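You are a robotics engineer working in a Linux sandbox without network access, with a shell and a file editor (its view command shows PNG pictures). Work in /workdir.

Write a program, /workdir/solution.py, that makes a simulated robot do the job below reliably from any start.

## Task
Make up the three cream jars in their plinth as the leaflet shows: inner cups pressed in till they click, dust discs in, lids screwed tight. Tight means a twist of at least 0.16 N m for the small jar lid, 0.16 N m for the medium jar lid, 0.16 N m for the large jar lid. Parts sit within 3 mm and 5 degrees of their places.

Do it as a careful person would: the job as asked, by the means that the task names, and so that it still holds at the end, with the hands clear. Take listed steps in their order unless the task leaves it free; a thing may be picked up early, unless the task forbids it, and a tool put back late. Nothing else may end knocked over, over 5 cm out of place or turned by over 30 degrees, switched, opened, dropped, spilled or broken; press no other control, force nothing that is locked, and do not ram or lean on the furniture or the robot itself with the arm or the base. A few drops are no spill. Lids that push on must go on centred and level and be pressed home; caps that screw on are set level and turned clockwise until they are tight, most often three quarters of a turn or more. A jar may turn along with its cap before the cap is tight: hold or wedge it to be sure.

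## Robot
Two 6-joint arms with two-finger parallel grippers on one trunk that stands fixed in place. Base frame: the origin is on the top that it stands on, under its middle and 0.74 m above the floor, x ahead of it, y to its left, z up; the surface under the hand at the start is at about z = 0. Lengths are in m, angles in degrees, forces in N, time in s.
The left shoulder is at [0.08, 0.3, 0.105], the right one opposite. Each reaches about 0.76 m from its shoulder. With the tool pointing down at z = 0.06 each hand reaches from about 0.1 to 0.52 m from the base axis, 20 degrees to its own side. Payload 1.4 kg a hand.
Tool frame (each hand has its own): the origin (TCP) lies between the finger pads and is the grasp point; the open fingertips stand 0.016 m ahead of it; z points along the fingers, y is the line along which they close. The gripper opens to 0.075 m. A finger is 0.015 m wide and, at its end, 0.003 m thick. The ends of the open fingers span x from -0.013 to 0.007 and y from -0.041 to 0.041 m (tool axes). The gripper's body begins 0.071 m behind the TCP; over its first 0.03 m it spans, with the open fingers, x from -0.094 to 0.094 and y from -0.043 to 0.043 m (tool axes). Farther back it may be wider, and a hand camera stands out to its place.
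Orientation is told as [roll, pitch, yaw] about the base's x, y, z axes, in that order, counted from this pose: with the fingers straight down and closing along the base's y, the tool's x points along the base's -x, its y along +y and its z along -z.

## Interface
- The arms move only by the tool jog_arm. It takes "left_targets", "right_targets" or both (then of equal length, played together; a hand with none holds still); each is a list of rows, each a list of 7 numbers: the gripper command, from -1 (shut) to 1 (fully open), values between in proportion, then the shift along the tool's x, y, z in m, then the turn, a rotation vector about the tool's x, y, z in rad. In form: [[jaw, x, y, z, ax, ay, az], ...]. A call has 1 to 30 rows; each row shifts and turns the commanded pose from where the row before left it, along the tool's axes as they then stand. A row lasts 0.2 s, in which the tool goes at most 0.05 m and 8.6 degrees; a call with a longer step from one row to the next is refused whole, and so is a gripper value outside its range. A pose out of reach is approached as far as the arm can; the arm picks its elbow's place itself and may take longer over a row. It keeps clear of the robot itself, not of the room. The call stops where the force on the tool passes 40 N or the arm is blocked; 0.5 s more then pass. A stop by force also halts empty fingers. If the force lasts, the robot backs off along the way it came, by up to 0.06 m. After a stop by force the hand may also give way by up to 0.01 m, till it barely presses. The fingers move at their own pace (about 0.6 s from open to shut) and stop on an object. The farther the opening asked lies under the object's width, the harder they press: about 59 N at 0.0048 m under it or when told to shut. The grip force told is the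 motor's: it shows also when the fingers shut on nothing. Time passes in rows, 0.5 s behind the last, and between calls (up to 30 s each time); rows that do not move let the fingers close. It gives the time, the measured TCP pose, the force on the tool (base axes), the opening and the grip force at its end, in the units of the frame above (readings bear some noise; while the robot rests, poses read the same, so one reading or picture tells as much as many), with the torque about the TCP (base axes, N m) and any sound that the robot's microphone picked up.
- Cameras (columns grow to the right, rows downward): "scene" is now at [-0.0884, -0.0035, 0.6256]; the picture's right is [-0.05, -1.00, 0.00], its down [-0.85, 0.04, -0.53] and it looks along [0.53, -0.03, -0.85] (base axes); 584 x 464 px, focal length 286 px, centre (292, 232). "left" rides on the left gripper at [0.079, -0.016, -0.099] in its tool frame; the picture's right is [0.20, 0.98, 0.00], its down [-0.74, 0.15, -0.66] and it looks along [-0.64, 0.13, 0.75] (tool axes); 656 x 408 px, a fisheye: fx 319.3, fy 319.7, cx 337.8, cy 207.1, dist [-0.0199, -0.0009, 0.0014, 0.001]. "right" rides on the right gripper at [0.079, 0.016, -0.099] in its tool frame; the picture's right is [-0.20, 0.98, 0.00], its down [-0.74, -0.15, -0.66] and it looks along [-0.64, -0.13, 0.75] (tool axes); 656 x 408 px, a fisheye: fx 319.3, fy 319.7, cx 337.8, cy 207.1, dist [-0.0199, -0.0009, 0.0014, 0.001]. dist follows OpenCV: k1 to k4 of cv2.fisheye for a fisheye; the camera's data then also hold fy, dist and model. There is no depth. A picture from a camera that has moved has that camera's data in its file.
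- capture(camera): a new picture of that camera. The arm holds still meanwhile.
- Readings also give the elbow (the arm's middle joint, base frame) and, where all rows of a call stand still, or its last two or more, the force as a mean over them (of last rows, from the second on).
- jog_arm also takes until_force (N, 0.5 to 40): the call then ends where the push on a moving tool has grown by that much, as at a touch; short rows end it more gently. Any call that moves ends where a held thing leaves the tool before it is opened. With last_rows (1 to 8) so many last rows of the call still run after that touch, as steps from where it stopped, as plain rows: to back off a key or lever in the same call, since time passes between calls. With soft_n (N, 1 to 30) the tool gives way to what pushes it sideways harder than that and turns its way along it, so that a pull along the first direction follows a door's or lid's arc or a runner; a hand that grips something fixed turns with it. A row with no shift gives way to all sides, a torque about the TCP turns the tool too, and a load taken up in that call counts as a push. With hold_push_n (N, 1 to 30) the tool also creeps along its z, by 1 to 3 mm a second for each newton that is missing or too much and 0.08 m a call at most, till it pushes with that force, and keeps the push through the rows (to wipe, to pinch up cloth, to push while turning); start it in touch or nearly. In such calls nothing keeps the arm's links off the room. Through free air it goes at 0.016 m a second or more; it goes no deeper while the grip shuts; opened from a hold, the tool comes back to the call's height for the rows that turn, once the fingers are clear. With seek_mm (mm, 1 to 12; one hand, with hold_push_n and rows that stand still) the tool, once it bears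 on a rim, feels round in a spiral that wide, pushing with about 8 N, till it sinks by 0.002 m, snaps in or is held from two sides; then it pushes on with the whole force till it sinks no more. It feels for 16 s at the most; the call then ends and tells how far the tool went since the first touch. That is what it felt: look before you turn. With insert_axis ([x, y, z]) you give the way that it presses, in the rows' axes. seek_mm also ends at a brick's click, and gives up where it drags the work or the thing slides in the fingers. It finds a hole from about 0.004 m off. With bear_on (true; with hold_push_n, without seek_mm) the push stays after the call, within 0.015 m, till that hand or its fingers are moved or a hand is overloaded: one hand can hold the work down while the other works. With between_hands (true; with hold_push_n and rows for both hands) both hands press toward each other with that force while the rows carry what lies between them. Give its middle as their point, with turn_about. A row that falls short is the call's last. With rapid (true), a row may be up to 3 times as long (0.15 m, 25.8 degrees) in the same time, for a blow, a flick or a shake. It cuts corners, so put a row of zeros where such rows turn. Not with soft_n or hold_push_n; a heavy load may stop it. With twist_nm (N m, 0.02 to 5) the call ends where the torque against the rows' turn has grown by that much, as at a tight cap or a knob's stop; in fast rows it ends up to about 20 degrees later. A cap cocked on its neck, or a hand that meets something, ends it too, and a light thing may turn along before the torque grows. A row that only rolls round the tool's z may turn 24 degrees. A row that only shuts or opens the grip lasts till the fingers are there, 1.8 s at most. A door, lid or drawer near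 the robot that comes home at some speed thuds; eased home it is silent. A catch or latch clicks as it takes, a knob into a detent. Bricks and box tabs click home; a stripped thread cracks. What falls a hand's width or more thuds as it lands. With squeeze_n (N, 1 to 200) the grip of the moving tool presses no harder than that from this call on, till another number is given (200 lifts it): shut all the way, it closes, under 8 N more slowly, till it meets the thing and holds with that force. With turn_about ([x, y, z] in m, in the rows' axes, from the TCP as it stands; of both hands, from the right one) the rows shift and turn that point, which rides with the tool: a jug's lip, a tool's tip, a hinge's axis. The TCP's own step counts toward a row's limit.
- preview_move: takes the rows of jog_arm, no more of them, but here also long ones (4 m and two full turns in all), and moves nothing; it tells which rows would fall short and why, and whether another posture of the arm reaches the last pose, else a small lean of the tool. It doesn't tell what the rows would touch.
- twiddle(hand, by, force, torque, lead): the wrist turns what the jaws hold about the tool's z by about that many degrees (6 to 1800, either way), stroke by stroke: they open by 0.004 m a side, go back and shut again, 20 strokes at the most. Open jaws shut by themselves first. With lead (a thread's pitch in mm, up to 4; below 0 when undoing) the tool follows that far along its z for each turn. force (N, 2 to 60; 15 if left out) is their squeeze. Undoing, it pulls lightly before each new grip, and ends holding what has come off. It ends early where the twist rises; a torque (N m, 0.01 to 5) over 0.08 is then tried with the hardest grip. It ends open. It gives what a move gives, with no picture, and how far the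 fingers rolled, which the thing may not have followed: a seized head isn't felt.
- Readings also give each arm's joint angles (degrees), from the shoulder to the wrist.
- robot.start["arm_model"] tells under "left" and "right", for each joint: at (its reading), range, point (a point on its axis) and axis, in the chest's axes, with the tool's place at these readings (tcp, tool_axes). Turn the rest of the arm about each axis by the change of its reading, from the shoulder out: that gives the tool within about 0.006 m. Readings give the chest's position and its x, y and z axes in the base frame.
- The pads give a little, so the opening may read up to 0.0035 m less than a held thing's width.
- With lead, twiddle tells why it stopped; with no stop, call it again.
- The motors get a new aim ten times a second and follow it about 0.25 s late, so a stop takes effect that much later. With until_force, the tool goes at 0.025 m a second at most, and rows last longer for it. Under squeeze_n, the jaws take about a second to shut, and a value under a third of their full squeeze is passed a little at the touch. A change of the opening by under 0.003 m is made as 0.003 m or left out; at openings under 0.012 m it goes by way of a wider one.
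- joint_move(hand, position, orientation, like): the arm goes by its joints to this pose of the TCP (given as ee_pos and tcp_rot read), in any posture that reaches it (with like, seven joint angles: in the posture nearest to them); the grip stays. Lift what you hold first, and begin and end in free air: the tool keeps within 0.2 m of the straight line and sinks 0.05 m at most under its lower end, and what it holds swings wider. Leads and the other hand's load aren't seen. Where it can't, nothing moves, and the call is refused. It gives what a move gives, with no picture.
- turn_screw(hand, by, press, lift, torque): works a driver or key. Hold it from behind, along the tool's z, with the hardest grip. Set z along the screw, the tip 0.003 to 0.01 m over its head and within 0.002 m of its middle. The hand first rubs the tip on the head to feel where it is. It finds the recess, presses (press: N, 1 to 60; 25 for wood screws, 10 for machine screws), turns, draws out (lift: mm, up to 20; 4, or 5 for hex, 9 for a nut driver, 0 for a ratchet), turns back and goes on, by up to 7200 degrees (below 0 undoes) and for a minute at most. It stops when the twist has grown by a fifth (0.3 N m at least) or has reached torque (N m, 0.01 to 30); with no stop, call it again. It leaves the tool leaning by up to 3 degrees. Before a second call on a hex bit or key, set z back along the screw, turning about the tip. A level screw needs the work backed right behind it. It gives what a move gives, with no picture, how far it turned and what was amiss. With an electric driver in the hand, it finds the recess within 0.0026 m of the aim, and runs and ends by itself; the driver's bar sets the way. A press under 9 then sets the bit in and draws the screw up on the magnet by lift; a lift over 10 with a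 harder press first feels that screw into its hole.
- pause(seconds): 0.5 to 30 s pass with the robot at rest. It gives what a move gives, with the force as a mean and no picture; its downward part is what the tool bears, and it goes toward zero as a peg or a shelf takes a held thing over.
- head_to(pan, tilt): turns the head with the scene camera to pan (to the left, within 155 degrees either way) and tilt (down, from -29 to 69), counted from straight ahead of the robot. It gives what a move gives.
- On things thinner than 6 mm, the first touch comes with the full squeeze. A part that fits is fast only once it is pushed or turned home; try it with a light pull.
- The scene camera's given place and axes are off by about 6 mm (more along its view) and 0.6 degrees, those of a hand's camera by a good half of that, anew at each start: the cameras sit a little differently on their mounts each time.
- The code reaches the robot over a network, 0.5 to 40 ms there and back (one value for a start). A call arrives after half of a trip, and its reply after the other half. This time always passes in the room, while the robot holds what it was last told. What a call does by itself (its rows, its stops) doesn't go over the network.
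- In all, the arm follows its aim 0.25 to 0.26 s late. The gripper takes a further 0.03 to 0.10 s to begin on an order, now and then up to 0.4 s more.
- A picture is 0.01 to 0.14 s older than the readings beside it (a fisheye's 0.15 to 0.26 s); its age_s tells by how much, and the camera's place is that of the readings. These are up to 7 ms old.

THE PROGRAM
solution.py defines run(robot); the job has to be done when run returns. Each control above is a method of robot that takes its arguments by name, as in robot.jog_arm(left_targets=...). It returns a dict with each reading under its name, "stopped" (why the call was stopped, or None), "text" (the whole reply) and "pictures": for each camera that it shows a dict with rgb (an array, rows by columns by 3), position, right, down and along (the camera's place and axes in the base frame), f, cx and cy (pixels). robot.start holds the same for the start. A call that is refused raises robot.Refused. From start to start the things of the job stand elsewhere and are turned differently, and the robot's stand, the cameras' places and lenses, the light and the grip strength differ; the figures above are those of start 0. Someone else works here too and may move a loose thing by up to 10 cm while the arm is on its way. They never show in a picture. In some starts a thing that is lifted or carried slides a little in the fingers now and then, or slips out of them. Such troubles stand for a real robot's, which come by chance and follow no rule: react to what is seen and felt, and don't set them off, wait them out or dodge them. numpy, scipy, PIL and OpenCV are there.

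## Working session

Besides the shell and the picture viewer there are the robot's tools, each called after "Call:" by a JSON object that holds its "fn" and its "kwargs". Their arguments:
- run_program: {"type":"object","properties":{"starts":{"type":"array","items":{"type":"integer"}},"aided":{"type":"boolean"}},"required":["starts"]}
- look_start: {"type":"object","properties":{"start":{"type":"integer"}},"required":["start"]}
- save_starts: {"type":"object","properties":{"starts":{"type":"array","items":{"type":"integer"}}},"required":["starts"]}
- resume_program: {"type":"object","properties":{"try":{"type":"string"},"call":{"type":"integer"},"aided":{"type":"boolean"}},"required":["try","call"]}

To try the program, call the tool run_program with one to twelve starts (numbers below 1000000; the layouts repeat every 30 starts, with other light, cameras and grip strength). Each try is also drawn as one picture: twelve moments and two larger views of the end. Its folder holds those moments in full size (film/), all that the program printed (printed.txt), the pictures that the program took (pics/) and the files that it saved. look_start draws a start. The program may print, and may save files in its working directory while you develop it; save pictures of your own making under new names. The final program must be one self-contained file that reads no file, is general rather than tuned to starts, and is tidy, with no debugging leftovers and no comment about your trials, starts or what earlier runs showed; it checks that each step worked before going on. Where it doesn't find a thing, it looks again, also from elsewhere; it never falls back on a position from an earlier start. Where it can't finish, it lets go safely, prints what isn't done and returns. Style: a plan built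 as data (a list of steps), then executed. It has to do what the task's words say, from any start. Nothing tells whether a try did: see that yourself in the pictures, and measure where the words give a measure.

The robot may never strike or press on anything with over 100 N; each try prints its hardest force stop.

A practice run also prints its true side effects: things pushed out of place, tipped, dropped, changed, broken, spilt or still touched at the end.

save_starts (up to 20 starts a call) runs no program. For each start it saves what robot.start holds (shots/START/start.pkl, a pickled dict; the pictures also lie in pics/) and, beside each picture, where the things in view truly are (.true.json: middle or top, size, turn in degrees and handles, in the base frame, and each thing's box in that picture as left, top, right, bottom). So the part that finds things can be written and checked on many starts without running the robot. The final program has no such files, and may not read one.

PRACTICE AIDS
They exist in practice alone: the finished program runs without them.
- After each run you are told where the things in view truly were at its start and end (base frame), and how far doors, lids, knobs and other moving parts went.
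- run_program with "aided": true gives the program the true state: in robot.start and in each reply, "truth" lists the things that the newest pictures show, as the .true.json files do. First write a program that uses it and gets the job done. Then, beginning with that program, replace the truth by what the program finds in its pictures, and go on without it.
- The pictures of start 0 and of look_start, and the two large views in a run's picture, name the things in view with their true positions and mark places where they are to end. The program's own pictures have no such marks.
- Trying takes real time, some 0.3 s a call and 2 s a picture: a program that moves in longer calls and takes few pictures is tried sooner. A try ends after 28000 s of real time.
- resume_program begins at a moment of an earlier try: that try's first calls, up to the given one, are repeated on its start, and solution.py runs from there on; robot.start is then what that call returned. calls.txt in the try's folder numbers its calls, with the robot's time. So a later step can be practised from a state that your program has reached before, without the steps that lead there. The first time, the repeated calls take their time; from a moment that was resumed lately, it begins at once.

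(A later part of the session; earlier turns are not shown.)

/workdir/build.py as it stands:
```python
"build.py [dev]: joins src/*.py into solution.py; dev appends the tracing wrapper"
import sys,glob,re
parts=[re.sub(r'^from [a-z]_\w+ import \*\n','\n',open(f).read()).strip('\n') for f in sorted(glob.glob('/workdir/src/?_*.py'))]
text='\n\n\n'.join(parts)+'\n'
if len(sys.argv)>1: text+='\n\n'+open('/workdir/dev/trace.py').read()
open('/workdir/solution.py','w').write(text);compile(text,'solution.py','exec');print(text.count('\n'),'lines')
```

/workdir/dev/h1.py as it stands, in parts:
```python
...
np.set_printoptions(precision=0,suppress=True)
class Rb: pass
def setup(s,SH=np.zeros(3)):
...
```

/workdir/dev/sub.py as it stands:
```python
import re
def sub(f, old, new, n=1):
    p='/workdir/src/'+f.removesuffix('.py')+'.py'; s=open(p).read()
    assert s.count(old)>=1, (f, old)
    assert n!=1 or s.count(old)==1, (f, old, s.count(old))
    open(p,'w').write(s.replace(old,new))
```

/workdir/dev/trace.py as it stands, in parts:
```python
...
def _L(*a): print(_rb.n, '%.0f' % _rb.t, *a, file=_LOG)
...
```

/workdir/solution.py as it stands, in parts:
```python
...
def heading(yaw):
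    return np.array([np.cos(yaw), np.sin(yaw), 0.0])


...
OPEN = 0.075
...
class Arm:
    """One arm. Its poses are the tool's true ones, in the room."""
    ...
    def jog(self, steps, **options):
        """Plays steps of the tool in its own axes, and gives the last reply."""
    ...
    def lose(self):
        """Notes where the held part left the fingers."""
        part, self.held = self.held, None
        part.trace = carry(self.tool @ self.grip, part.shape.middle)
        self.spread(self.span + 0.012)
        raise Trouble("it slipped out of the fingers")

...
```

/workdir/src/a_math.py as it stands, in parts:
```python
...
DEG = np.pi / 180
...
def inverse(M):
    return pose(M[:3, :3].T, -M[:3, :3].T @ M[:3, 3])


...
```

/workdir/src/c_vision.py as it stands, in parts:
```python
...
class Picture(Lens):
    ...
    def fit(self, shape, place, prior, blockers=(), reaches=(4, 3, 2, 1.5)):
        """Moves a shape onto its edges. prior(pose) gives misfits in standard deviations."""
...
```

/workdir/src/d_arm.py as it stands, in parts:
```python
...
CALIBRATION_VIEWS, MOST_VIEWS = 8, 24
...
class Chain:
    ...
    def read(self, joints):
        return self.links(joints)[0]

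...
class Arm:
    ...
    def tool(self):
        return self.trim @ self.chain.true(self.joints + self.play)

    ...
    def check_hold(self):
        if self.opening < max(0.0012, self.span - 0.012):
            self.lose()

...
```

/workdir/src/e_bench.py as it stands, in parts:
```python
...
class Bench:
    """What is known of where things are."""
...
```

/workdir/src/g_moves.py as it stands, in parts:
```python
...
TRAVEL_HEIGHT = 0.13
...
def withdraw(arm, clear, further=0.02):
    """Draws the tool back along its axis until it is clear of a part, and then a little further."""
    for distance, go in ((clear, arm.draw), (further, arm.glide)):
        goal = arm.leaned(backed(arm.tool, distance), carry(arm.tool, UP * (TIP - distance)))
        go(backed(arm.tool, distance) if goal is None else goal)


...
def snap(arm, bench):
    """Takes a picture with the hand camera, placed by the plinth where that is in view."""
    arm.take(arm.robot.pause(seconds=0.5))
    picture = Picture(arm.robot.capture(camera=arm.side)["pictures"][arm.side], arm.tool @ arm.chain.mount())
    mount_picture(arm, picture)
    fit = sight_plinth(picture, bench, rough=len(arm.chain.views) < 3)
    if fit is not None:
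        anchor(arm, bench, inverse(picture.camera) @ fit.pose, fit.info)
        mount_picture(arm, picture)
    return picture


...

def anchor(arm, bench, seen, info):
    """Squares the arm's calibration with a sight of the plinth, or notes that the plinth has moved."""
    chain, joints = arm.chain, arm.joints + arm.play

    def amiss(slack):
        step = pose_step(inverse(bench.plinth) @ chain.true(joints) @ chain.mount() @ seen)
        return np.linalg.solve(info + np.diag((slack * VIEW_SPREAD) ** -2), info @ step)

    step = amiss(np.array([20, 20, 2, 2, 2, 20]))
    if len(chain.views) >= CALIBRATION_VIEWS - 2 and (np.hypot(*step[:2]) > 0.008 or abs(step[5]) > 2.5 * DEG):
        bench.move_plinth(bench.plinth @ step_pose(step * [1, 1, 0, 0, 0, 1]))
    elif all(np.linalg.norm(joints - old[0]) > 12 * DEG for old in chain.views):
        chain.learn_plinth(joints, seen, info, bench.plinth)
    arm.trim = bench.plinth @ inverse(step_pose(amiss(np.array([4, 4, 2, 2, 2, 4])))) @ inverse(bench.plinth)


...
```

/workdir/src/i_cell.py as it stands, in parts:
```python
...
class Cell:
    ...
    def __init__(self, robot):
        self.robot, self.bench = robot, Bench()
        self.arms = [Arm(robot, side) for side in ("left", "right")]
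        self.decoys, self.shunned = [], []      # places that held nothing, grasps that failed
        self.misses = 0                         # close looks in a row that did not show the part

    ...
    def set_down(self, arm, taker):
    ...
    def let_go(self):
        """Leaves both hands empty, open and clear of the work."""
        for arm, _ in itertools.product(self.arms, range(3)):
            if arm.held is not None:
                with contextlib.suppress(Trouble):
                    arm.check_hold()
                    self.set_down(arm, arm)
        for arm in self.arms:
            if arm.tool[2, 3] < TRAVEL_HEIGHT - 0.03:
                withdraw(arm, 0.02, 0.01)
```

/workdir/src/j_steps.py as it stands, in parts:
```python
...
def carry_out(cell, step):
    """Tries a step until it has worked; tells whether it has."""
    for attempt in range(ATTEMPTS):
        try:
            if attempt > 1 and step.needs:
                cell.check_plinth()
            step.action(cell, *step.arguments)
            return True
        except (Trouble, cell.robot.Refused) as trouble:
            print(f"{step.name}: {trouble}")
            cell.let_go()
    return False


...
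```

```bash
cd /workdir && grep -h -A1 "PLINTH MOVED" runs/021_start19/log.txt | cut -c1-200; python3 - <<'EOF'
exec(open('/workdir/dev/sub.py').read())
sub('g_moves','''        anchor(arm, bench, inverse(picture.camera) @ fit.pose, fit.info)''','''        anchor(arm, bench, inverse(picture.camera) @ fit.pose, fit)''')
sub('g_moves','''def anchor(arm, bench, seen, info):
    """Squares the arm's calibration with a sight of the plinth, or notes that the plinth has moved."""
    chain, joints = arm.chain, arm.joints + arm.play
''','''def anchor(arm, bench, seen, fit):
    """Squares the arm's calibration with a sight of the plinth, or notes that the plinth has moved.

    Once the arm is calibrated, a sight that disagrees counts only if it is clear and at the right height."""
    chain, joints, info = arm.chain, arm.joints + arm.play, fit.info
''')
sub('g_moves','''    if len(chain.views) >= CALIBRATION_VIEWS - 2 and (np.hypot(*step[:2]) > 0.008 or abs(step[5]) > 2.5 * DEG):
        bench.move_plinth''','''    calibrated, apart = len(chain.views) >= CALIBRATION_VIEWS - 2, max(np.hypot(*step[:2]), 0.18 * abs(step[5]))
    if calibrated and (abs(step[2]) > 0.004 or (apart > 0.004 and fit.support < 0.58)):
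        return
    if calibrated and apart > 0.008:
        bench.move_plinth''')
sub('i_cell','''        for arm, _ in itertools.product(self.arms, range(3)):
            if arm.held is not None:
                with contextlib.suppress(Trouble):
                    arm.check_hold()
                    self.set_down(arm, arm)
        for arm in self.arms:
            if arm.tool[2, 3] < TRAVEL_HEIGHT - 0.03:
                withdraw(arm, 0.02, 0.01)''','''        for arm, _ in itertools.product(self.arms, range(3)):
            with contextlib.suppress(*self.troubles):
                if arm.held is not None:
                    arm.check_hold()
                    self.set_down(arm, arm)
        for arm in self.arms:
            with contextlib.suppress(*self.troubles):
                if arm.tool[2, 3] < TRAVEL_HEIGHT - 0.03:
                    withdraw(arm, 0.02, 0.01)''')
sub('i_cell','''        self.robot, self.bench = robot, Bench()
''','''        self.robot, self.bench = robot, Bench()
        self.troubles = (Trouble, robot.Refused, np.linalg.LinAlgError)
''')
sub('j_steps','except (Trouble, cell.robot.Refused) as trouble:','except cell.troubles as trouble:')
EOF
sed -i 's/^class Rb: pass/class Rb: Refused=KeyError/' dev/h1.py
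python3 build.py dev; awk 'length>120{print FILENAME":"FNR": "length}' src/*.py
export OMP_NUM_THREADS=1; (timeout 560 python3 dev/h1.py 0 5 f > /tmp/a0 2>&1 & timeout 560 python3 dev/h1.py 1 6 f > /tmp/a1 2>&1; wait); cat /tmp/a0 /tmp/a1 | cut -c1-220
```

```text
394 437   PLINTH MOVED [345.3 152.9  32. ] 0.8214231498508404
394 437    plinth s0.47/49 views 24 [ 0.1 -0.  -2.6  0.1 -0.2 -0. ]
--
407 451   PLINTH MOVED [357.6 149.7  32. ] -0.3155649810742592
407 451    plinth s0.70/47 views 24 [-0.1 -0.   0.5  0.1  0.1  0. ]
2323 lines
0 3s  
2 6s  
4 5s  
6 1s  
8 4s  
10 1s  
12 3s  scup [90] NO GRASP t90 [446. 282.  24.]
14 2s  
16 3s  
18 7s  
20 5s  
22 5s  
24 5s  
26 2s  
28 5s  
1 3s  
3 2s  
5 4s  
7 1s  
9 3s  
11 7s  
13 3s  
15 6s  
17 5s  
19 5s  
21 2s  
23 2s  
25 5s  
27 3s  
29 6s  
```

```bash
cd /workdir && for f in runs/0[12]*_*/log.txt; do grep -A2 "lose TROUBLE" $f | grep -v "^--" | awk -v f=${f:5:12} '/lose TROUBLE/{printf "\n%s %s: ",f,$1; next}{printf "%s | ", substr($0,index($0,$3),110)}'; done; echo; grep -h "left the tool" runs/0[12]*_*/log.txt | cut -c1-150 | head -5; grep -h "thud" runs/0[12]*_*/log.txt | cut -c1-150 | head
```

```text
015_start2/l 154: take TROUBLE it slipped out of the fingers | plinth s0.55/72 views 11 [-0.1 -0.5 -0.3 -0.1 -0.  -0.1] | 
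015_start7/l 100: line_up TROUBLE it slipped out of the fingers | plinth s0.74/141 views 11 [ 0.6  0.4 -0.8 -0.1 -0.1 -0.1] | 
015_start9/l 163: plinth s0.65/69 views 12 [ 0.4  0.  -0.4 -0.1 -0.  -0. ] | survey ['mdisc', 'mjar'] none [] | 
021_start2/l 871: take TROUBLE it slipped out of the fingers | survey ['llid'] none ['slid'] | 
026_start1/l 796: travel TROUBLE it slipped out of the fingers | set_down TROUBLE it slipped out of the fingers | 
026_start13/ 72: travel TROUBLE it slipped out of the fingers | set_down TROUBLE it slipped out of the fingers | 
026_start9/l 151: take TROUBLE it slipped out of the fingers | plinth s0.67/77 views 12 [ 0.1 -0.  -0.2 -0.  -0.   0.1] | 
027_start13/ 103: take TROUBLE it slipped out of the fingers | plinth s0.83/142 views 12 [ 0.3 -1.  -0.3 -0.   0.1  0.1] | 
027_start25/ 147: take TROUBLE it slipped out of the fingers | plinth s0.63/169 views 11 [ 0.6 -0.3 -0.9 -0.   0.1  0. ] | 
027_start43/ 148: take TROUBLE it slipped out of the fingers | plinth s0.86/232 views 13 [ 0.6  0.1 -0.3 -0.  -0.1  0. ] | 
027_start43/ 168: take TROUBLE it slipped out of the fingers | plinth s0.87/245 views 13 [-0.8 -0.7  0.4 -0.2 -0.  -0.2] | 
719 819    ! jog_arm stopped in row 1 (right hand): the held thing left the tool; the commanded pose is now the measured one [] {}
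153 217    ! jog_arm stopped in row 3 (left hand): the held thing left the tool; the commanded pose is now the measured one [] {}
99 158    ! jog_arm stopped in row 3 (right hand): the held thing left the tool; the commanded pose is now the measured one [] {}
870 1201    ! jog_arm stopped in row 3 (right hand): the held thing left the tool; the commanded  [] {}
795 928    ! jog_arm stopped in row 10 (right hand): the held thing left the tool; the commanded ['heard: thud'] {}
471 564    ! jog_arm  ['heard: thud'] {}
795 928    ! jog_arm stopped in row 10 (right hand): the held thing left the tool; the commanded ['heard: thud'] {}
```

```bash
cd /workdir && cat > dev/drop.py <<'EOF'
# ======== development: lets some parts go in mid-carry, to exercise the recovery
_follow = Arm.follow
_drops = {}
def _fo(arm, reads, *a, **k):
    if 'rng' not in _drops:
        rng = _drops['rng'] = np.random.default_rng(int(_rb.start['pictures']['scene']['rgb'].sum()) % 100000)
        _drops['todo'] = {(kind, int(rng.integers(3))) for kind in ('jar', 'cup', 'disc', 'lid')}
        _L('DROPS', _drops['todo'])
    p = arm.held
    if p and (p.kind, p.size) in _drops['todo'] and len(reads) > 2 and not k:
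        _drops['todo'].remove((p.kind, p.size))
        _follow(arm, reads[:int(_drops['rng'].integers(1, len(reads) + 1))], *a)
        arm.jaw = min(OPEN, arm.span + 0.012)
        way = arm.tool[:3, :3].T @ heading(_drops['rng'].uniform(0, 7)) * _drops['rng'].uniform(0, 0.012)
        arm.held = None; arm.jog([np.r_[way, 0, 0, 0]] * 3); arm.held = p
        _L('DROPPED', p.name, arm.tool[:3, 3] * 1e3)
        arm.lose()
    return _follow(arm, reads, *a, **k)
Arm.follow = _fo
EOF
python3 build.py dev && cat dev/drop.py >> solution.py
```

```text
2323 lines
```

Call:
{"fn": "run_program", "kwargs": {"starts": [0,3,5,6,7,10,12,19,22,24,2,28], "aided": true}}

```text
start 0: the program ran to its end; ended at 2516 s after 2285 calls; force stops 0; side effects: jars small lid is still touched; picture: runs/028_start0/film.png
truly, at the start (base frame, m): small outer jar middle [0.176, 0.179, 0.023], turned 132.0 degrees; small dust disc middle [0.277, -0.178, 0.016], turned -53.0 degrees; medium outer jar middle [0.437, 0.176, 0.03], turned -159.0 degrees; medium dust disc middle [0.456, 0.05, 0.016], turned -158.0 degrees; large outer jar middle [0.272, 0.302, 0.031], turned -157.0 degrees; large dust disc middle [0.45, -0.161, 0.016], turned -65.0 degrees; small inner cup middle [0.454, 0.246, 0.025], turned 109.0 degrees; small jar lid middle [0.195, -0.305, 0.018], turned -171.0 degrees; medium inner cup middle [0.17, -0.059, 0.02], turned -12.0 degrees; medium jar lid middle [0.335, -0.281, 0.021], turned -90.0 degrees; large inner cup middle [0.195, -0.127, 0.027], turned 0.0 degrees; large jar lid middle [0.43, -0.348, 0.019], turned 0.0 degrees; teal t-shirt middle [0.447, 0.518, 0.044], its own corners (two of the hem, then the upper outer ends)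 [[0.353, 0.509, 0.004], [0.457, 0.537, 0.002], [0.366, 0.389, 0.012], [0.378, 0.577, 0.001]], the middle of its top edge [0.557, 0.485, 0.004], 12% lying open; jar plinth middle [0.343, -0.005, 0.02], turned -90.0 degrees; kit board middle [0.345, -0.005, 0.004], turned -90.0 degrees; cream jar leaflet middle [0.612, 0.005, 0.133], turned -90.0 degrees
truly, at the end (base frame, m): small outer jar middle [0.348, 0.078, 0.041], turned -90.0 degrees; medium outer jar middle [0.348, 0.003, 0.044], turned 89.0 degrees; large outer jar middle [0.348, -0.082, 0.045], turned 89.0 degrees; small inner cup middle [0.348, 0.078, 0.045], turned 78.0 degrees; small jar lid middle [0.348, 0.076, 0.088], turned 129.0 degrees; medium jar lid middle [0.348, 0.003, 0.069], turned -121.0 degrees; large jar lid middle [0.348, -0.082, 0.072], turned -26.0 degrees; jar plinth middle [0.343, -0.005, 0.02], turned -90.0 degrees; kit board middle [0.345, -0.005, 0.004], turned -90.0 degrees; cream jar leaflet middle [0.612, 0.005, 0.133], turned -90.0 degrees
put in the medium outer jar: it slipped out of the fingers
put in the medium inner cup: it slipped out of the fingers
put in the small dust disc: it slipped out of the fingers
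put in the small dust disc: the fingers met something on the way down
put in the small dust disc: it found no way there; nothing moved
put in the small dust disc: it slipped out of the fingers
put on the small jar lid: it is out of reach
put on the small jar lid: the fingers met something on the way down
put on the small jar lid: the fingers met something on the way down
put on the small jar lid: it slipped out of the fingers
put on the small jar lid: it does not go in
put on the small jar lid: it does not go in
arm, reads, *a, **k)
  File "solution.py", line 796, in follow
    return self.jog(steps, **options)
           ~~~~~~~~^^^^^^^^^^^^^^^^^^
  File "solution.py", line 755, in jog
    reply = self.take(self.robot.jog_arm(**self.targets(steps[first:first + 30]), **options))
                      ~~~~~~~~~~~~~~~~~~^^^^^^^^^^^^^^^^^^^^^^^^^^^^^^^^^^^^^^^^^^^^^^^^^^^^
  File "solution.py", line 2246, in g
    if s.n > s.most or _time.time() - _T0 > 3600: raise SystemExit('too many calls')
                                                  ^^^^^^^^^^^^^^^^^^^^^^^^^^^^^^^^^^
SystemExit: too many calls

calls 2286 time 2516 real 3600

start 3: the program ran to its end; ended at 2410 s after 1645 calls; force stops 0; side effects: none; picture: runs/028_start3/film.png
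truly, at the start (base frame, m): small outer jar middle [0.242, 0.212, 0.027], turned 124.0 degrees; small dust disc middle [0.156, -0.323, 0.008], turned 35.0 degrees; medium outer jar middle [0.44, 0.096, 0.03], turned 148.0 degrees; medium dust disc middle [0.455, -0.229, 0.016], turned -156.0 degrees; large outer jar middle [0.275, 0.1, 0.031], turned 86.0 degrees; large dust disc middle [0.434, -0.31, 0.016], turned -169.0 degrees; small inner cup middle [0.259, 0.006, 0.025], turned 34.0 degrees; small jar lid middle [0.26, -0.429, 0.021], turned 73.0 degrees; medium inner cup middle [0.23, -0.173, 0.028], turned 37.0 degrees; medium jar lid middle [0.507, -0.403, 0.017], turned -69.0 degrees; large inner cup middle [0.149, -0.089, 0.021], turned 88.0 degrees; large jar lid middle [0.376, -0.431, 0.021], turned 30.0 degrees; teal t-shirt middle [0.447, 0.418, 0.044], its own corners (two of the hem, then the upper outer ends) [[0.353, 0.409, 0.004], [0.457, 0.437, 0.002], [0.366, 0.289, 0.012], [0.378, 0.477, 0.001]], the middle of its top edge [0.557, 0.385, 0.004], 12% lying open; jar plinth middle [0.343, -0.105, 0.02], turned -90.0 degrees; kit board middle [0.345, -0.105, 0.004], turned -90.0 degrees; cream jar leaflet middle [0.612, -0.103, 0.133], turned -90.0 degrees
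truly, at the end (base frame, m): small outer jar middle [0.348, -0.019, 0.041], turned 89.0 degrees; medium outer jar middle [0.349, -0.095, 0.044], turned 0.0 degrees; medium dust disc middle [0.455, -0.227, 0.016], turned -156.0 degrees; large outer jar middle [0.348, -0.179, 0.045], turned 90.0 degrees; small jar lid middle [0.348, -0.019, 0.064], turned 82.0 degrees; medium inner cup middle [0.26, -0.134, 0.028], turned 179.0 degrees; medium jar lid middle [0.507, -0.402, 0.017], turned -70.0 degrees; large jar lid middle [0.348, -0.179, 0.072], turned 147.0 degrees; teal t-shirt middle [0.447, 0.418, 0.044], its own corners (two of the hem, then the upper outer ends) [[0.353, 0.409, 0.004], [0.457, 0.437, 0.002], [0.367, 0.288, 0.012], [0.378, 0.477, 0.001]], the middle of its top edge [0.557, 0.385, 0.004], 12% lying open; jar plinth middle [0.343, -0.102, 0.02], turned -90.0 degrees; kit board middle [0.345, -0.103, 0.004], turned -90.0 degrees
put in the large outer jar: it slipped out of the fingers
put in the medium inner cup: it slipped out of the fingers
press the medium inner cup home: it has not clicked home
press the medium inner cup home: it has not clicked home
press the medium inner cup home: it has not clicked home
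press the medium inner cup home: it has not clicked home
press the medium inner cup home: it has not clicked home
press the medium inner cup home: it has not clicked home
press the medium inner cup home: it has not clicked home
press the medium inner cup home: it has not clicked home
press the medium inner cup home: it has not clicked home
press the medium inner cup home: it has not clicked home
put in the large dust disc: it slipped out of the fingers
put in the large dust disc: it is nowhere to be seen
put in the large dust disc: it is nowhere to be seen
put in the large dust disc: it is nowhere to be seen
put in the large dust disc: it is nowhere to be seen
put in the large dust disc: it is nowhere to be seen
put in the large dust disc: it is nowhere to be seen
put in the large dust disc: it is nowhere to be seen
put in the large dust disc: it is nowhere to be seen
put in the large dust disc: it is nowhere to be seen
press the medium inner cup home: it has not clicked home
press the medium inner cup home: it has not clicked home
press the medium inner cup home: it has not clicked home
press the medium inner cup home: it has not clicked home
press the medium inner cup home: it has not clicked home
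put in the large dust disc: it is nowhere to be seen
put in the large dust disc: it is nowhere to be seen
put on the large jar lid: it slipped out of the fingers
Not done: press the medium inner cup home; put in the medium dust disc; put on the medium jar lid; screw the medium jar lid tight
calls 1645 time 2410 real 2733

start 5: the program ran to its end; ended at 2090 s after 1584 calls; force stops 1, the hardest at 54 N; side effects: none; picture: runs/028_start5/film.png
truly, at the start (base frame, m): small outer jar middle [0.227, 0.223, 0.027], turned 21.0 degrees; small dust disc middle [0.145, 0.004, 0.008], turned -157.0 degrees; medium outer jar middle [0.438, -0.021, 0.03], turned 0.0 degrees; medium dust disc middle [0.343, -0.157, 0.016], turned -174.0 degrees; large outer jar middle [0.334, 0.314, 0.031], turned 139.0 degrees; large dust disc middle [0.428, -0.13, 0.016], turned -112.0 degrees; small inner cup middle [0.221, 0.127, 0.025], turned -76.0 degrees; small jar lid middle [0.213, -0.283, 0.019], turned 148.0 degrees; medium inner cup middle [0.185, -0.134, 0.023], turned -114.0 degrees; medium jar lid middle [0.462, -0.322, 0.013], turned -58.0 degrees; large inner cup middle [0.254, -0.058, 0.029], turned 26.0 degrees; large jar lid middle [0.388, -0.232, 0.021], turned 28.0 degrees; jar plinth middle [0.343, 0.045, 0.02], turned -90.0 degrees; kit board middle [0.345, 0.045, 0.004], turned -90.0 degrees; teal t-shirt middle [0.447, 0.568, 0.044], its own corners (two of the hem, then the upper outer ends) [[0.353, 0.559, 0.004], [0.457, 0.587, 0.002], [0.366, 0.439, 0.012], [0.378, 0.627, 0.001]], the middle of its top edge [0.557, 0.535, 0.004], 12% lying open; cream jar leaflet middle [0.62, 0.068, 0.133], turned -91.0 degrees
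truly, at the end (base frame, m): small outer jar middle [0.349, 0.13, 0.041], turned 0.0 degrees; medium outer jar middle [0.348, 0.054, 0.044], turned 0.0 degrees; medium dust disc middle [0.344, -0.156, 0.016], turned -174.0 degrees; large outer jar middle [0.279, 0.339, 0.031], turned -119.0 degrees; large dust disc middle [0.429, -0.129, 0.016], turned -112.0 degrees; small jar lid middle [0.349, 0.13, 0.064], turned 149.0 degrees; medium inner cup middle [0.123, -0.273, 0.018], turned 11.0 degrees; medium jar lid middle [0.462, -0.322, 0.013], turned -58.0 degrees; large inner cup middle [0.352, -0.026, 0.043], turned 168.0 degrees; large jar lid middle [0.388, -0.232, 0.021], turned 28.0 degrees; teal t-shirt middle [0.447, 0.568, 0.044], its own corners (two of the hem, then the upper outer ends) [[0.353, 0.559, 0.004], [0.457, 0.587, 0.002], [0.366, 0.439, 0.012], [0.378, 0.627, 0.001]], the middle of its top edge [0.557, 0.535, 0.004], 12% lying open
put in the medium outer jar: it slipped out of the fingers
put in the medium outer jar: the fingers did not shut on it
put in the medium outer jar: it has slid askew in the fingers
put in the medium outer jar: it slipped out of the fingers
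put in the medium outer jar: it does not come down on the bench
put in the small outer jar: it slipped out of the fingers
press the large inner cup home: it has not clicked home
press the large inner cup home: it has not clicked home
press the large inner cup home: it has not clicked home
press the large inner cup home: it has not clicked home
press the large inner cup home: it has not clicked home
put in the medium inner cup: it slipped out of the fingers
put in the medium inner cup: it is nowhere to be seen
put in the medium inner cup: it slipped out of the fingers
put in the medium inner cup: it is nowhere to be seen
put in the medium inner cup: it is nowhere to be seen
press the large inner cup home: it has not clicked home
press the large inner cup home: it has not clicked home
press the large inner cup home: it has not clicked home
press the large inner cup home: it has not clicked home
press the large inner cup home: it has not clicked home
put in the medium inner cup: it is nowhere to be seen
put in the medium inner cup: it is nowhere to be seen
put in the medium inner cup: it is nowhere to be seen
put in the medium inner cup: it is nowhere to be seen
put in the medium inner cup: it is nowhere to be seen
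press the large inner cup home: it has not clicked home
press the large inner cup home: it has not clicked home
press the large inner cup home: it has not clicked home
press the large inner cup home: it has not clicked home
press the large inner cup home: it has not clicked home
put in the medium inner cup: it is nowhere to be seen
put in the medium inner cup: it is nowhere to be seen
put in the medium inner cup: it is nowhere to be seen
put in the medium inner cup: it is nowhere to be seen
put in the medium inner cup: it is nowhere to be seen
Not done: press the large inner cup home; put in the medium inner cup; press the medium inner cup home; put in the large dust disc; put in the medium dust disc; put on the medium jar lid; screw the medium jar lid tight; put on the large jar lid; screw the large jar lid tight
calls 1584 time 2090 real 2192

start 6: the program ran to its end; ended at 1838 s after 1211 calls; force stops 0; side effects: none; picture: runs/028_start6/film.png
truly, at the start (base frame, m): small outer jar middle [0.089, 0.1, 0.019], turned -51.0 degrees; small dust disc middle [0.131, -0.128, 0.008], turned -102.0 degrees; medium outer jar middle [0.461, 0.052, 0.03], turned -98.0 degrees; medium dust disc middle [0.44, -0.057, 0.016], turned 9.0 degrees; large outer jar middle [0.377, 0.177, 0.031], turned -18.0 degrees; large dust disc middle [0.4, -0.225, 0.016], turned 173.0 degrees; small inner cup middle [0.249, 0.031, 0.025], turned -90.0 degrees; small jar lid middle [0.251, -0.399, 0.018], turned 94.0 degrees; medium inner cup middle [0.12, -0.038, 0.02], turned 127.0 degrees; medium jar lid middle [0.32, -0.413, 0.017], turned -116.0 degrees; large inner cup middle [0.192, -0.224, 0.026], turned 128.0 degrees; large jar lid middle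 [0.419, -0.405, 0.018], turned -73.0 degrees; teal t-shirt middle [0.447, 0.468, 0.044], its own corners (two of the hem, then the upper outer ends) [[0.353, 0.459, 0.004], [0.457, 0.487, 0.002], [0.366, 0.339, 0.012], [0.378, 0.527, 0.001]], the middle of its top edge [0.557, 0.435, 0.004], 12% lying open; jar plinth middle [0.343, -0.055, 0.02], turned -90.0 degrees; kit board middle [0.345, -0.055, 0.004], turned -90.0 degrees; cream jar leaflet middle [0.612, -0.051, 0.133], turned -90.0 degrees
truly, at the end (base frame, m): small outer jar middle [0.347, 0.029, 0.041], turned 0.0 degrees; small dust disc middle [0.128, -0.119, 0.008], turned 139.0 degrees; medium outer jar middle [0.348, -0.047, 0.044], turned -180.0 degrees; large outer jar middle [0.348, -0.131, 0.045], turned -91.0 degrees; small inner cup middle [0.347, 0.029, 0.045], turned -167.0 degrees; small jar lid middle [0.251, -0.4, 0.018], turned 94.0 degrees; medium jar lid middle [0.348, -0.047, 0.069], turned -123.0 degrees; large jar lid middle [0.348, -0.131, 0.072], turned -102.0 degrees; teal t-shirt middle [0.447, 0.468, 0.044], its own corners (two of the hem, then the upper outer ends) [[0.353, 0.459, 0.004], [0.457, 0.487, 0.002], [0.366, 0.339, 0.012], [0.378, 0.527, 0.001]], the middle of its top edge [0.557, 0.435, 0.004], 12% lying open
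put in the large outer jar: it does not come down on the bench
put in the small outer jar: it slipped out of the fingers
put in the large inner cup: it slipped out of the fingers
put in the small dust disc: it slipped out of the fingers
put in the small dust disc: the fingers did not shut on it
put in the small dust disc: it is nowhere to be seen
put in the small dust disc: it is nowhere to be seen
put in the small dust disc: it is nowhere to be seen
put in the small dust disc: it is nowhere to be seen
put in the small dust disc: it is nowhere to be seen
put in the small dust disc: it is nowhere to be seen
put in the small dust disc: it is nowhere to be seen
put in the small dust disc: it is nowhere to be seen
put in the small dust disc: it is nowhere to be seen
put in the small dust disc: it is nowhere to be seen
put in the small dust disc: it is nowhere to be seen
put in the small dust disc: it is nowhere to be seen
put in the small dust disc: it is nowhere to be seen
Not done: put in the small dust disc; put on the small jar lid; screw the small jar lid tight
calls 1211 time 1838 real 1877

start 7: the program ran to its end; ended at 2240 s after 2320 calls; force stops 0; side effects: none; picture: runs/028_start7/film.png
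truly, at the start (base frame, m): small outer jar middle [0.258, 0.301, 0.027], turned 4.0 degrees; small dust disc middle [0.094, -0.155, 0.008], turned 112.0 degrees; medium outer jar middle [0.435, 0.18, 0.03], turned 25.0 degrees; medium dust disc middle [0.331, -0.143, 0.016], turned 0.0 degrees; large outer jar middle [0.25, 0.435, 0.023], turned 39.0 degrees; large dust disc middle [0.471, -0.04, 0.016], turned -177.0 degrees; small inner cup middle [0.222, 0.149, 0.025], turned -70.0 degrees; small jar lid middle [0.23, -0.214, 0.021], turned -14.0 degrees; medium inner cup middle [0.238, 0.013, 0.028], turned 85.0 degrees; medium jar lid middle [0.444, -0.248, 0.021], turned 117.0 degrees; large inner cup middle [0.112, -0.05, 0.021], turned 87.0 degrees; large jar lid middle [0.354, -0.311, 0.017], turned -16.0 degrees; jar plinth middle [0.343, 0.045, 0.02], turned -90.0 degrees; kit board middle [0.345, 0.045, 0.004], turned -90.0 degrees; teal t-shirt middle [0.447, 0.568, 0.044], its own corners (two of the hem, then the upper outer ends) [[0.353, 0.559, 0.004], [0.457, 0.587, 0.002], [0.366, 0.439, 0.012], [0.378, 0.627, 0.001]], the middle of its top edge [0.557, 0.535, 0.004], 12% lying open; cream jar leaflet middle [0.608, 0.045, 0.133], turned -90.0 degrees
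truly, at the end (base frame, m): small outer jar middle [0.349, 0.128, 0.041], turned 0.0 degrees; small dust disc middle [0.094, -0.155, 0.008], turned 112.0 degrees; medium outer jar middle [0.349, 0.052, 0.044], turned 0.0 degrees; large outer jar middle [0.349, -0.033, 0.045], turned 180.0 degrees; large dust disc middle [0.349, -0.033, 0.072], turned 165.0 degrees; small inner cup middle [0.276, 0.124, 0.025], turned -113.0 degrees; small jar lid middle [0.23, -0.214, 0.021], turned -13.0 degrees; medium jar lid middle [0.349, 0.052, 0.069], turned 87.0 degrees; large jar lid middle [0.16, -0.031, 0.013], turned 39.0 degrees; jar plinth middle [0.344, 0.044, 0.02], turned -90.0 degrees; kit board middle [0.346, 0.044, 0.004], turned -90.0 degrees
put in the medium outer jar: it slipped out of the fingers
put in the small inner cup: it slipped out of the fingers
press the small inner cup home: it has not clicked home
press the small inner cup home: it has not clicked home
press the small inner cup home: it has not clicked home
press the small inner cup home: it has not clicked home
press the small inner cup home: it has not clicked home
press the small inner cup home: it has not clicked home
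press the small inner cup home: it has not clicked home
press the small inner cup home: it has not clicked home
press the small inner cup home: it has not clicked home
press the small inner cup home: it has not clicked home
put in the large dust disc: it slipped out of the fingers
put on the large jar lid: it slipped out of the fingers
put on the large jar lid: it does not go in
put on the large jar lid: it does not go in
put on the large jar lid: it does not go in
 "solution.py", line 840, in still
    return self.jog(np.zeros((rows, 6)), **options)
           ~~~~~~~~^^^^^^^^^^^^^^^^^^^^^^^^^^^^^^^^
  File "solution.py", line 755, in jog
    reply = self.take(self.robot.jog_arm(**self.targets(steps[first:first + 30]), **options))
                      ~~~~~~~~~~~~~~~~~~^^^^^^^^^^^^^^^^^^^^^^^^^^^^^^^^^^^^^^^^^^^^^^^^^^^^
  File "solution.py", line 2246, in g
    if s.n > s.most or _time.time() - _T0 > 3600: raise SystemExit('too many calls')
                                                  ^^^^^^^^^^^^^^^^^^^^^^^^^^^^^^^^^^
SystemExit: too many calls

calls 2321 time 2240 real 3603

start 10: the program ran to its end; ended at 2274 s after 2253 calls; force stops 1, the hardest at 43 N; side effects: jars small lid is still touched; picture: runs/028_start10/film.png
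truly, at the start (base frame, m): small outer jar middle [0.201, 0.147, 0.027], turned 1.0 degrees; small dust disc middle [0.102, -0.118, 0.008], turned -89.0 degrees; medium outer jar middle [0.374, 0.206, 0.03], turned 47.0 degrees; medium dust disc middle [0.277, -0.224, 0.016], turned 165.0 degrees; large outer jar middle [0.255, 0.389, 0.023], turned 114.0 degrees; large dust disc middle [0.404, -0.169, 0.016], turned -69.0 degrees; small inner cup middle [0.199, 0.081, 0.025], turned -90.0 degrees; small jar lid middle [0.172, -0.309, 0.021], turned -161.0 degrees; medium inner cup middle [0.184, 0.019, 0.028], turned -26.0 degrees; medium jar lid middle [0.276, -0.329, 0.021], turned -77.0 degrees; large inner cup middle [-0.017, -0.121, 0.021], turned 23.0 degrees; large jar lid middle [0.419, -0.315, 0.021], turned 79.0 degrees; teal t-shirt middle [0.397, 0.518, 0.044], its own corners (two of the hem, then the upper outer ends) [[0.303, 0.509, 0.004], [0.407, 0.537, 0.002], [0.316, 0.389, 0.012], [0.328, 0.577, 0.001]], the middle of its top edge [0.507, 0.485, 0.004], 12% lying open; jar plinth middle [0.293, -0.005, 0.02], turned -90.0 degrees; cream jar leaflet middle [0.555, 0.005, 0.133], turned -89.0 degrees; kit board middle [0.295, -0.005, 0.004], turned -90.0 degrees
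truly, at the end (base frame, m): small outer jar middle [0.297, 0.078, 0.041], turned 90.0 degrees; small dust disc middle [0.297, 0.077, 0.064], turned -30.0 degrees; medium outer jar middle [0.298, 0.003, 0.044], turned -91.0 degrees; large outer jar middle [0.297, -0.081, 0.045], turned 1.0 degrees; large dust disc middle [0.404, -0.169, 0.016], turned -69.0 degrees; small inner cup middle [0.297, 0.078, 0.045], turned -74.0 degrees; small jar lid middle [0.296, 0.077, 0.085], turned -147.0 degrees; medium jar lid middle [0.298, 0.003, 0.069], turned -87.0 degrees; large inner cup middle [0.075, 0.026, 0.023], turned -71.0 degrees; large jar lid middle [0.419, -0.315, 0.021], turned 79.0 degrees; jar plinth middle [0.293, -0.005, 0.02], turned -90.0 degrees; kit board middle [0.295, -0.005, 0.004], turned -90.0 degrees; cream jar leaflet middle [0.555, 0.005, 0.133], turned -89.0 degrees
put in the medium outer jar: it slipped out of the fingers
put in the large inner cup: it found no way there; nothing moved
put in the large inner cup: it found no way there; nothing moved
put in the large inner cup: it found no way there; nothing moved
put in the large inner cup: it found no way there; nothing moved
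put in the large inner cup: it found no way there; nothing moved
put in the large inner cup: it is nowhere to be seen
put in the large inner cup: it is nowhere to be seen
put in the large inner cup: it is nowhere to be seen
put in the large inner cup: it is nowhere to be seen
put in the large inner cup: it is nowhere to be seen
put on the small jar lid: it slipped out of the fingers
put on the small jar lid: it does not go in
put on the small jar lid: it has slid askew in the fingers
put on the small jar lid: it has slid askew in the fingers
put on the small jar lid: it has slid askew in the fingers
arm, reads, *a, **k)
  File "solution.py", line 796, in follow
    return self.jog(steps, **options)
           ~~~~~~~~^^^^^^^^^^^^^^^^^^
  File "solution.py", line 755, in jog
    reply = self.take(self.robot.jog_arm(**self.targets(steps[first:first + 30]), **options))
                      ~~~~~~~~~~~~~~~~~~^^^^^^^^^^^^^^^^^^^^^^^^^^^^^^^^^^^^^^^^^^^^^^^^^^^^
  File "solution.py", line 2246, in g
    if s.n > s.most or _time.time() - _T0 > 3600: raise SystemExit('too many calls')
                                                  ^^^^^^^^^^^^^^^^^^^^^^^^^^^^^^^^^^
SystemExit: too many calls

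calls 2254 time 2274 real 3602

start 12: the program ran to its end; ended at 2544 s after 2347 calls; force stops 0; side effects: jars medium lid is still touched; picture: runs/028_start12/film.png
truly, at the start (base frame, m): small outer jar middle [0.247, 0.223, 0.027], turned -52.0 degrees; small dust disc middle [0.14, -0.138, 0.008], turned 107.0 degrees; medium outer jar middle [0.434, 0.071, 0.03], turned 74.0 degrees; medium dust disc middle [0.433, -0.038, 0.016], turned 109.0 degrees; large outer jar middle [0.238, 0.361, 0.031], turned -30.0 degrees; large dust disc middle [0.413, -0.157, 0.016], turned -37.0 degrees; small inner cup middle [0.448, 0.288, 0.025], turned -101.0 degrees; small jar lid middle [0.281, -0.212, 0.021], turned -5.0 degrees; medium inner cup middle [0.176, -0.048, 0.02], turned 23.0 degrees; medium jar lid middle [0.522, -0.281, 0.013], turned 59.0 degrees; large inner cup middle [0.155, 0.075, 0.021], turned -91.0 degrees; large jar lid middle [0.398, -0.353, 0.013], turned 45.0 degrees; jar plinth middle [0.343, 0.045, 0.02], turned -90.0 degrees; kit board middle [0.345, 0.045, 0.004], turned -90.0 degrees; teal t-shirt middle [0.447, 0.568, 0.044], its own corners (two of the hem, then the upper outer ends) [[0.353, 0.559, 0.004], [0.457, 0.587, 0.002], [0.366, 0.439, 0.012], [0.378, 0.627, 0.001]], the middle of its top edge [0.557, 0.535, 0.004], 12% lying open; cream jar leaflet middle [0.608, 0.075, 0.133], turned -89.0 degrees
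truly, at the end (base frame, m): small outer jar middle [0.348, 0.129, 0.041], turned -91.0 degrees; medium outer jar middle [0.348, 0.053, 0.043], turned 90.0 degrees; large outer jar middle [0.348, -0.031, 0.045], turned -90.0 degrees; small jar lid middle [0.348, 0.129, 0.064], turned -23.0 degrees; medium jar lid middle [0.347, 0.053, 0.09], turned 5.0 degrees; large jar lid middle [0.348, -0.031, 0.072], turned 22.0 degrees; jar plinth middle [0.343, 0.045, 0.02], turned -90.0 degrees; kit board middle [0.345, 0.045, 0.004], turned -90.0 degrees; cream jar leaflet middle [0.608, 0.075, 0.133], turned -89.0 degrees
put in the large outer jar: it slipped out of the fingers
press the large inner cup home: it has not clicked home
put in the small inner cup: it slipped out of the fingers
put in the small inner cup: it is never where it was seen
put in the small dust disc: it slipped out of the fingers
put on the medium jar lid: it slipped out of the fingers
put on the medium jar lid: it has slid askew in the fingers
put on the medium jar lid: it has slid askew in the fingers
put on the medium jar lid: it has slid askew in the fingers
put on the medium jar lid: it has slid askew in the fingers
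arm, reads, *a, **k)
  File "solution.py", line 796, in follow
    return self.jog(steps, **options)
           ~~~~~~~~^^^^^^^^^^^^^^^^^^
  File "solution.py", line 755, in jog
    reply = self.take(self.robot.jog_arm(**self.targets(steps[first:first + 30]), **options))
                      ~~~~~~~~~~~~~~~~~~^^^^^^^^^^^^^^^^^^^^^^^^^^^^^^^^^^^^^^^^^^^^^^^^^^^^
  File "solution.py", line 2246, in g
    if s.n > s.most or _time.time() - _T0 > 3600: raise SystemExit('too many calls')
                                                  ^^^^^^^^^^^^^^^^^^^^^^^^^^^^^^^^^^
SystemExit: too many calls

calls 2348 time 2544 real 3603

start 19: the program ran to its end; ended at 2500 s after 2280 calls; force stops 0; side effects: jars medium lid is still touched; picture: runs/028_start19/film.png
truly, at the start (base frame, m): small outer jar middle [0.219, 0.366, 0.027], turned -33.0 degrees; small dust disc middle [0.267, 0.02, 0.016], turned -97.0 degrees; medium outer jar middle [0.444, 0.341, 0.03], turned -157.0 degrees; medium dust disc middle [0.439, 0.046, 0.016], turned -129.0 degrees; large outer jar middle [0.31, 0.419, 0.031], turned -120.0 degrees; large dust disc middle [0.333, -0.03, 0.016], turned -99.0 degrees; small inner cup middle [0.166, 0.218, 0.014], turned -92.0 degrees; small jar lid middle [0.295, -0.116, 0.021], turned 60.0 degrees; medium inner cup middle [0.249, 0.155, 0.028], turned -90.0 degrees; medium jar lid middle [0.35, -0.201, 0.018], turned -41.0 degrees; large inner cup middle [0.178, 0.108, 0.021], turned -5.0 degrees; large jar lid middle [0.456, -0.199, 0.019], turned 77.0 degrees; jar plinth middle [0.343, 0.145, 0.02], turned -90.0 degrees; kit board middle [0.345, 0.145, 0.004], turned -90.0 degrees; cream jar leaflet middle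 [0.615, 0.119, 0.133], turned -92.0 degrees; teal t-shirt middle [0.447, 0.668, 0.044], its own corners (two of the hem, then the upper outer ends) [[0.353, 0.659, 0.004], [0.457, 0.687, 0.002], [0.366, 0.539, 0.012], [0.378, 0.727, 0.001]], the middle of its top edge [0.557, 0.635, 0.004], 12% lying open
truly, at the end (base frame, m): small outer jar middle [0.349, 0.229, 0.041], turned -90.0 degrees; medium outer jar middle [0.348, 0.152, 0.044], turned -180.0 degrees; large outer jar middle [0.348, 0.069, 0.045], turned -180.0 degrees; large dust disc middle [0.349, 0.069, 0.072], turned -38.0 degrees; small jar lid middle [0.349, 0.229, 0.064], turned -32.0 degrees; medium jar lid middle [0.343, 0.158, 0.093], turned -58.0 degrees; large inner cup middle [0.348, 0.069, 0.049], turned 82.0 degrees; large jar lid middle [0.456, -0.2, 0.019], turned 77.0 degrees; jar plinth middle [0.344, 0.145, 0.02], turned -90.0 degrees; kit board middle [0.346, 0.145, 0.004], turned -90.0 degrees; cream jar leaflet middle [0.615, 0.119, 0.133], turned -92.0 degrees
put in the large outer jar: it slipped out of the fingers
put in the large inner cup: it slipped out of the fingers
put in the small inner cup: it is never where it was seen
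put in the small inner cup: it is nowhere to be seen
put in the small inner cup: it is nowhere to be seen
put in the small inner cup: it is nowhere to be seen
put in the small inner cup: it is nowhere to be seen
put in the small inner cup: it is nowhere to be seen
put in the small dust disc: it slipped out of the fingers
put on the medium jar lid: it slipped out of the fingers
put on the medium jar lid: it does not go in
put on the medium jar lid: it has slid askew in the fingers
arm, reads, *a, **k)
  File "solution.py", line 796, in follow
    return self.jog(steps, **options)
           ~~~~~~~~^^^^^^^^^^^^^^^^^^
  File "solution.py", line 755, in jog
    reply = self.take(self.robot.jog_arm(**self.targets(steps[first:first + 30]), **options))
                      ~~~~~~~~~~~~~~~~~~^^^^^^^^^^^^^^^^^^^^^^^^^^^^^^^^^^^^^^^^^^^^^^^^^^^^
  File "solution.py", line 2246, in g
    if s.n > s.most or _time.time() - _T0 > 3600: raise SystemExit('too many calls')
                                                  ^^^^^^^^^^^^^^^^^^^^^^^^^^^^^^^^^^
SystemExit: too many calls

calls 2281 time 2500 real 3601

start 22: the program ran to its end; ended at 1702 s after 1166 calls; force stops 0; side effects: none; picture: runs/028_start22/film.png
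truly, at the start (base frame, m): small outer jar middle [0.218, 0.109, 0.027], turned -155.0 degrees; small dust disc middle [0.097, -0.062, 0.008], turned 167.0 degrees; medium outer jar middle [0.45, 0.151, 0.03], turned -12.0 degrees; medium dust disc middle [0.385, -0.229, 0.016], turned -86.0 degrees; large outer jar middle [0.267, 0.225, 0.031], turned -176.0 degrees; large dust disc middle [0.445, -0.066, 0.016], turned -12.0 degrees; small inner cup middle [0.392, 0.273, 0.025], turned 89.0 degrees; small jar lid middle [0.308, -0.325, 0.021], turned -108.0 degrees; medium inner cup middle [0.162, -0.029, 0.018], turned -95.0 degrees; medium jar lid middle [0.499, -0.344, 0.018], turned -174.0 degrees; large inner cup middle [0.258, -0.181, 0.029], turned -14.0 degrees; large jar lid middle [0.336, -0.436, 0.013], turned 26.0 degrees; teal t-shirt middle [0.447, 0.468, 0.044], its own corners (two of the hem, then the upper outer ends) [[0.353, 0.459, 0.004], [0.457, 0.487, 0.002], [0.366, 0.339, 0.012], [0.378, 0.527, 0.001]], the middle of its top edge [0.557, 0.435, 0.004], 12% lying open; jar plinth middle [0.343, -0.055, 0.02], turned -90.0 degrees; kit board middle [0.345, -0.055, 0.004], turned -90.0 degrees; cream jar leaflet middle [0.601, -0.086, 0.133], turned -89.0 degrees
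truly, at the end (base frame, m): small outer jar middle [0.348, 0.028, 0.041], turned -90.0 degrees; small dust disc middle [0.18, 0.025, 0.008], turned 13.0 degrees; medium outer jar middle [0.348, -0.047, 0.044], turned 89.0 degrees; large outer jar middle [0.347, -0.131, 0.045], turned 180.0 degrees; small inner cup middle [0.348, 0.028, 0.045], turned 43.0 degrees; small jar lid middle [0.308, -0.325, 0.021], turned -108.0 degrees; medium jar lid middle [0.348, -0.047, 0.069], turned 157.0 degrees; large jar lid middle [0.347, -0.131, 0.072], turned -5.0 degrees; teal t-shirt middle [0.447, 0.468, 0.044], its own corners (two of the hem, then the upper outer ends) [[0.353, 0.459, 0.004], [0.457, 0.487, 0.002], [0.366, 0.339, 0.012], [0.378, 0.527, 0.001]], the middle of its top edge [0.557, 0.435, 0.004], 12% lying open
put in the medium outer jar: it slipped out of the fingers
put in the medium inner cup: it slipped out of the fingers
put in the small dust disc: it slipped out of the fingers
put in the small dust disc: it is nowhere to be seen
put in the small dust disc: it is nowhere to be seen
put in the small dust disc: it is nowhere to be seen
put in the small dust disc: it is nowhere to be seen
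put in the small dust disc: it is nowhere to be seen
put in the small dust disc: it is nowhere to be seen
put in the small dust disc: it is nowhere to be seen
put in the small dust disc: it is nowhere to be seen
put in the small dust disc: it is nowhere to be seen
put in the small dust disc: it is nowhere to be seen
put in the small dust disc: it is nowhere to be seen
put in the small dust disc: it is nowhere to be seen
put in the small dust disc: it is nowhere to be seen
put in the small dust disc: it is nowhere to be seen
Not done: put in the small dust disc; put on the small jar lid; screw the small jar lid tight
calls 1166 time 1702 real 1718

start 24: the program ran to its end; ended at 1428 s after 1028 calls; force stops 0; side effects: none; picture: runs/028_start24/film.png
truly, at the start (base frame, m): small outer jar middle [0.076, 0.098, 0.019], turned 117.0 degrees; small dust disc middle [0.097, -0.169, 0.008], turned -29.0 degrees; medium outer jar middle [0.311, 0.135, 0.03], turned -35.0 degrees; medium dust disc middle [0.281, -0.243, 0.016], turned 0.0 degrees; large outer jar middle [0.262, 0.226, 0.031], turned -159.0 degrees; large dust disc middle [0.407, 0.095, 0.016], turned -36.0 degrees; small inner cup middle [0.18, 0.02, 0.025], turned -83.0 degrees; small jar lid middle [0.177, -0.345, 0.021], turned 140.0 degrees; medium inner cup middle [0.09, -0.013, 0.02], turned -112.0 degrees; medium jar lid middle [0.362, -0.349, 0.021], turned -46.0 degrees; large inner cup middle [0.179, -0.247, 0.029], turned 76.0 degrees; large jar lid middle [0.48, -0.347, 0.013], turned -78.0 degrees; teal t-shirt middle [0.397, 0.468, 0.044], its own corners (two of the hem, then the upper outer ends) [[0.303, 0.459, 0.004], [0.407, 0.487, 0.002], [0.316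, 0.339, 0.012], [0.328, 0.527, 0.001]], the middle of its top edge [0.507, 0.435, 0.004], 12% lying open; jar plinth middle [0.293, -0.055, 0.02], turned -90.0 degrees; kit board middle [0.295, -0.055, 0.004], turned -90.0 degrees; cream jar leaflet middle [0.563, -0.036, 0.133], turned -90.0 degrees
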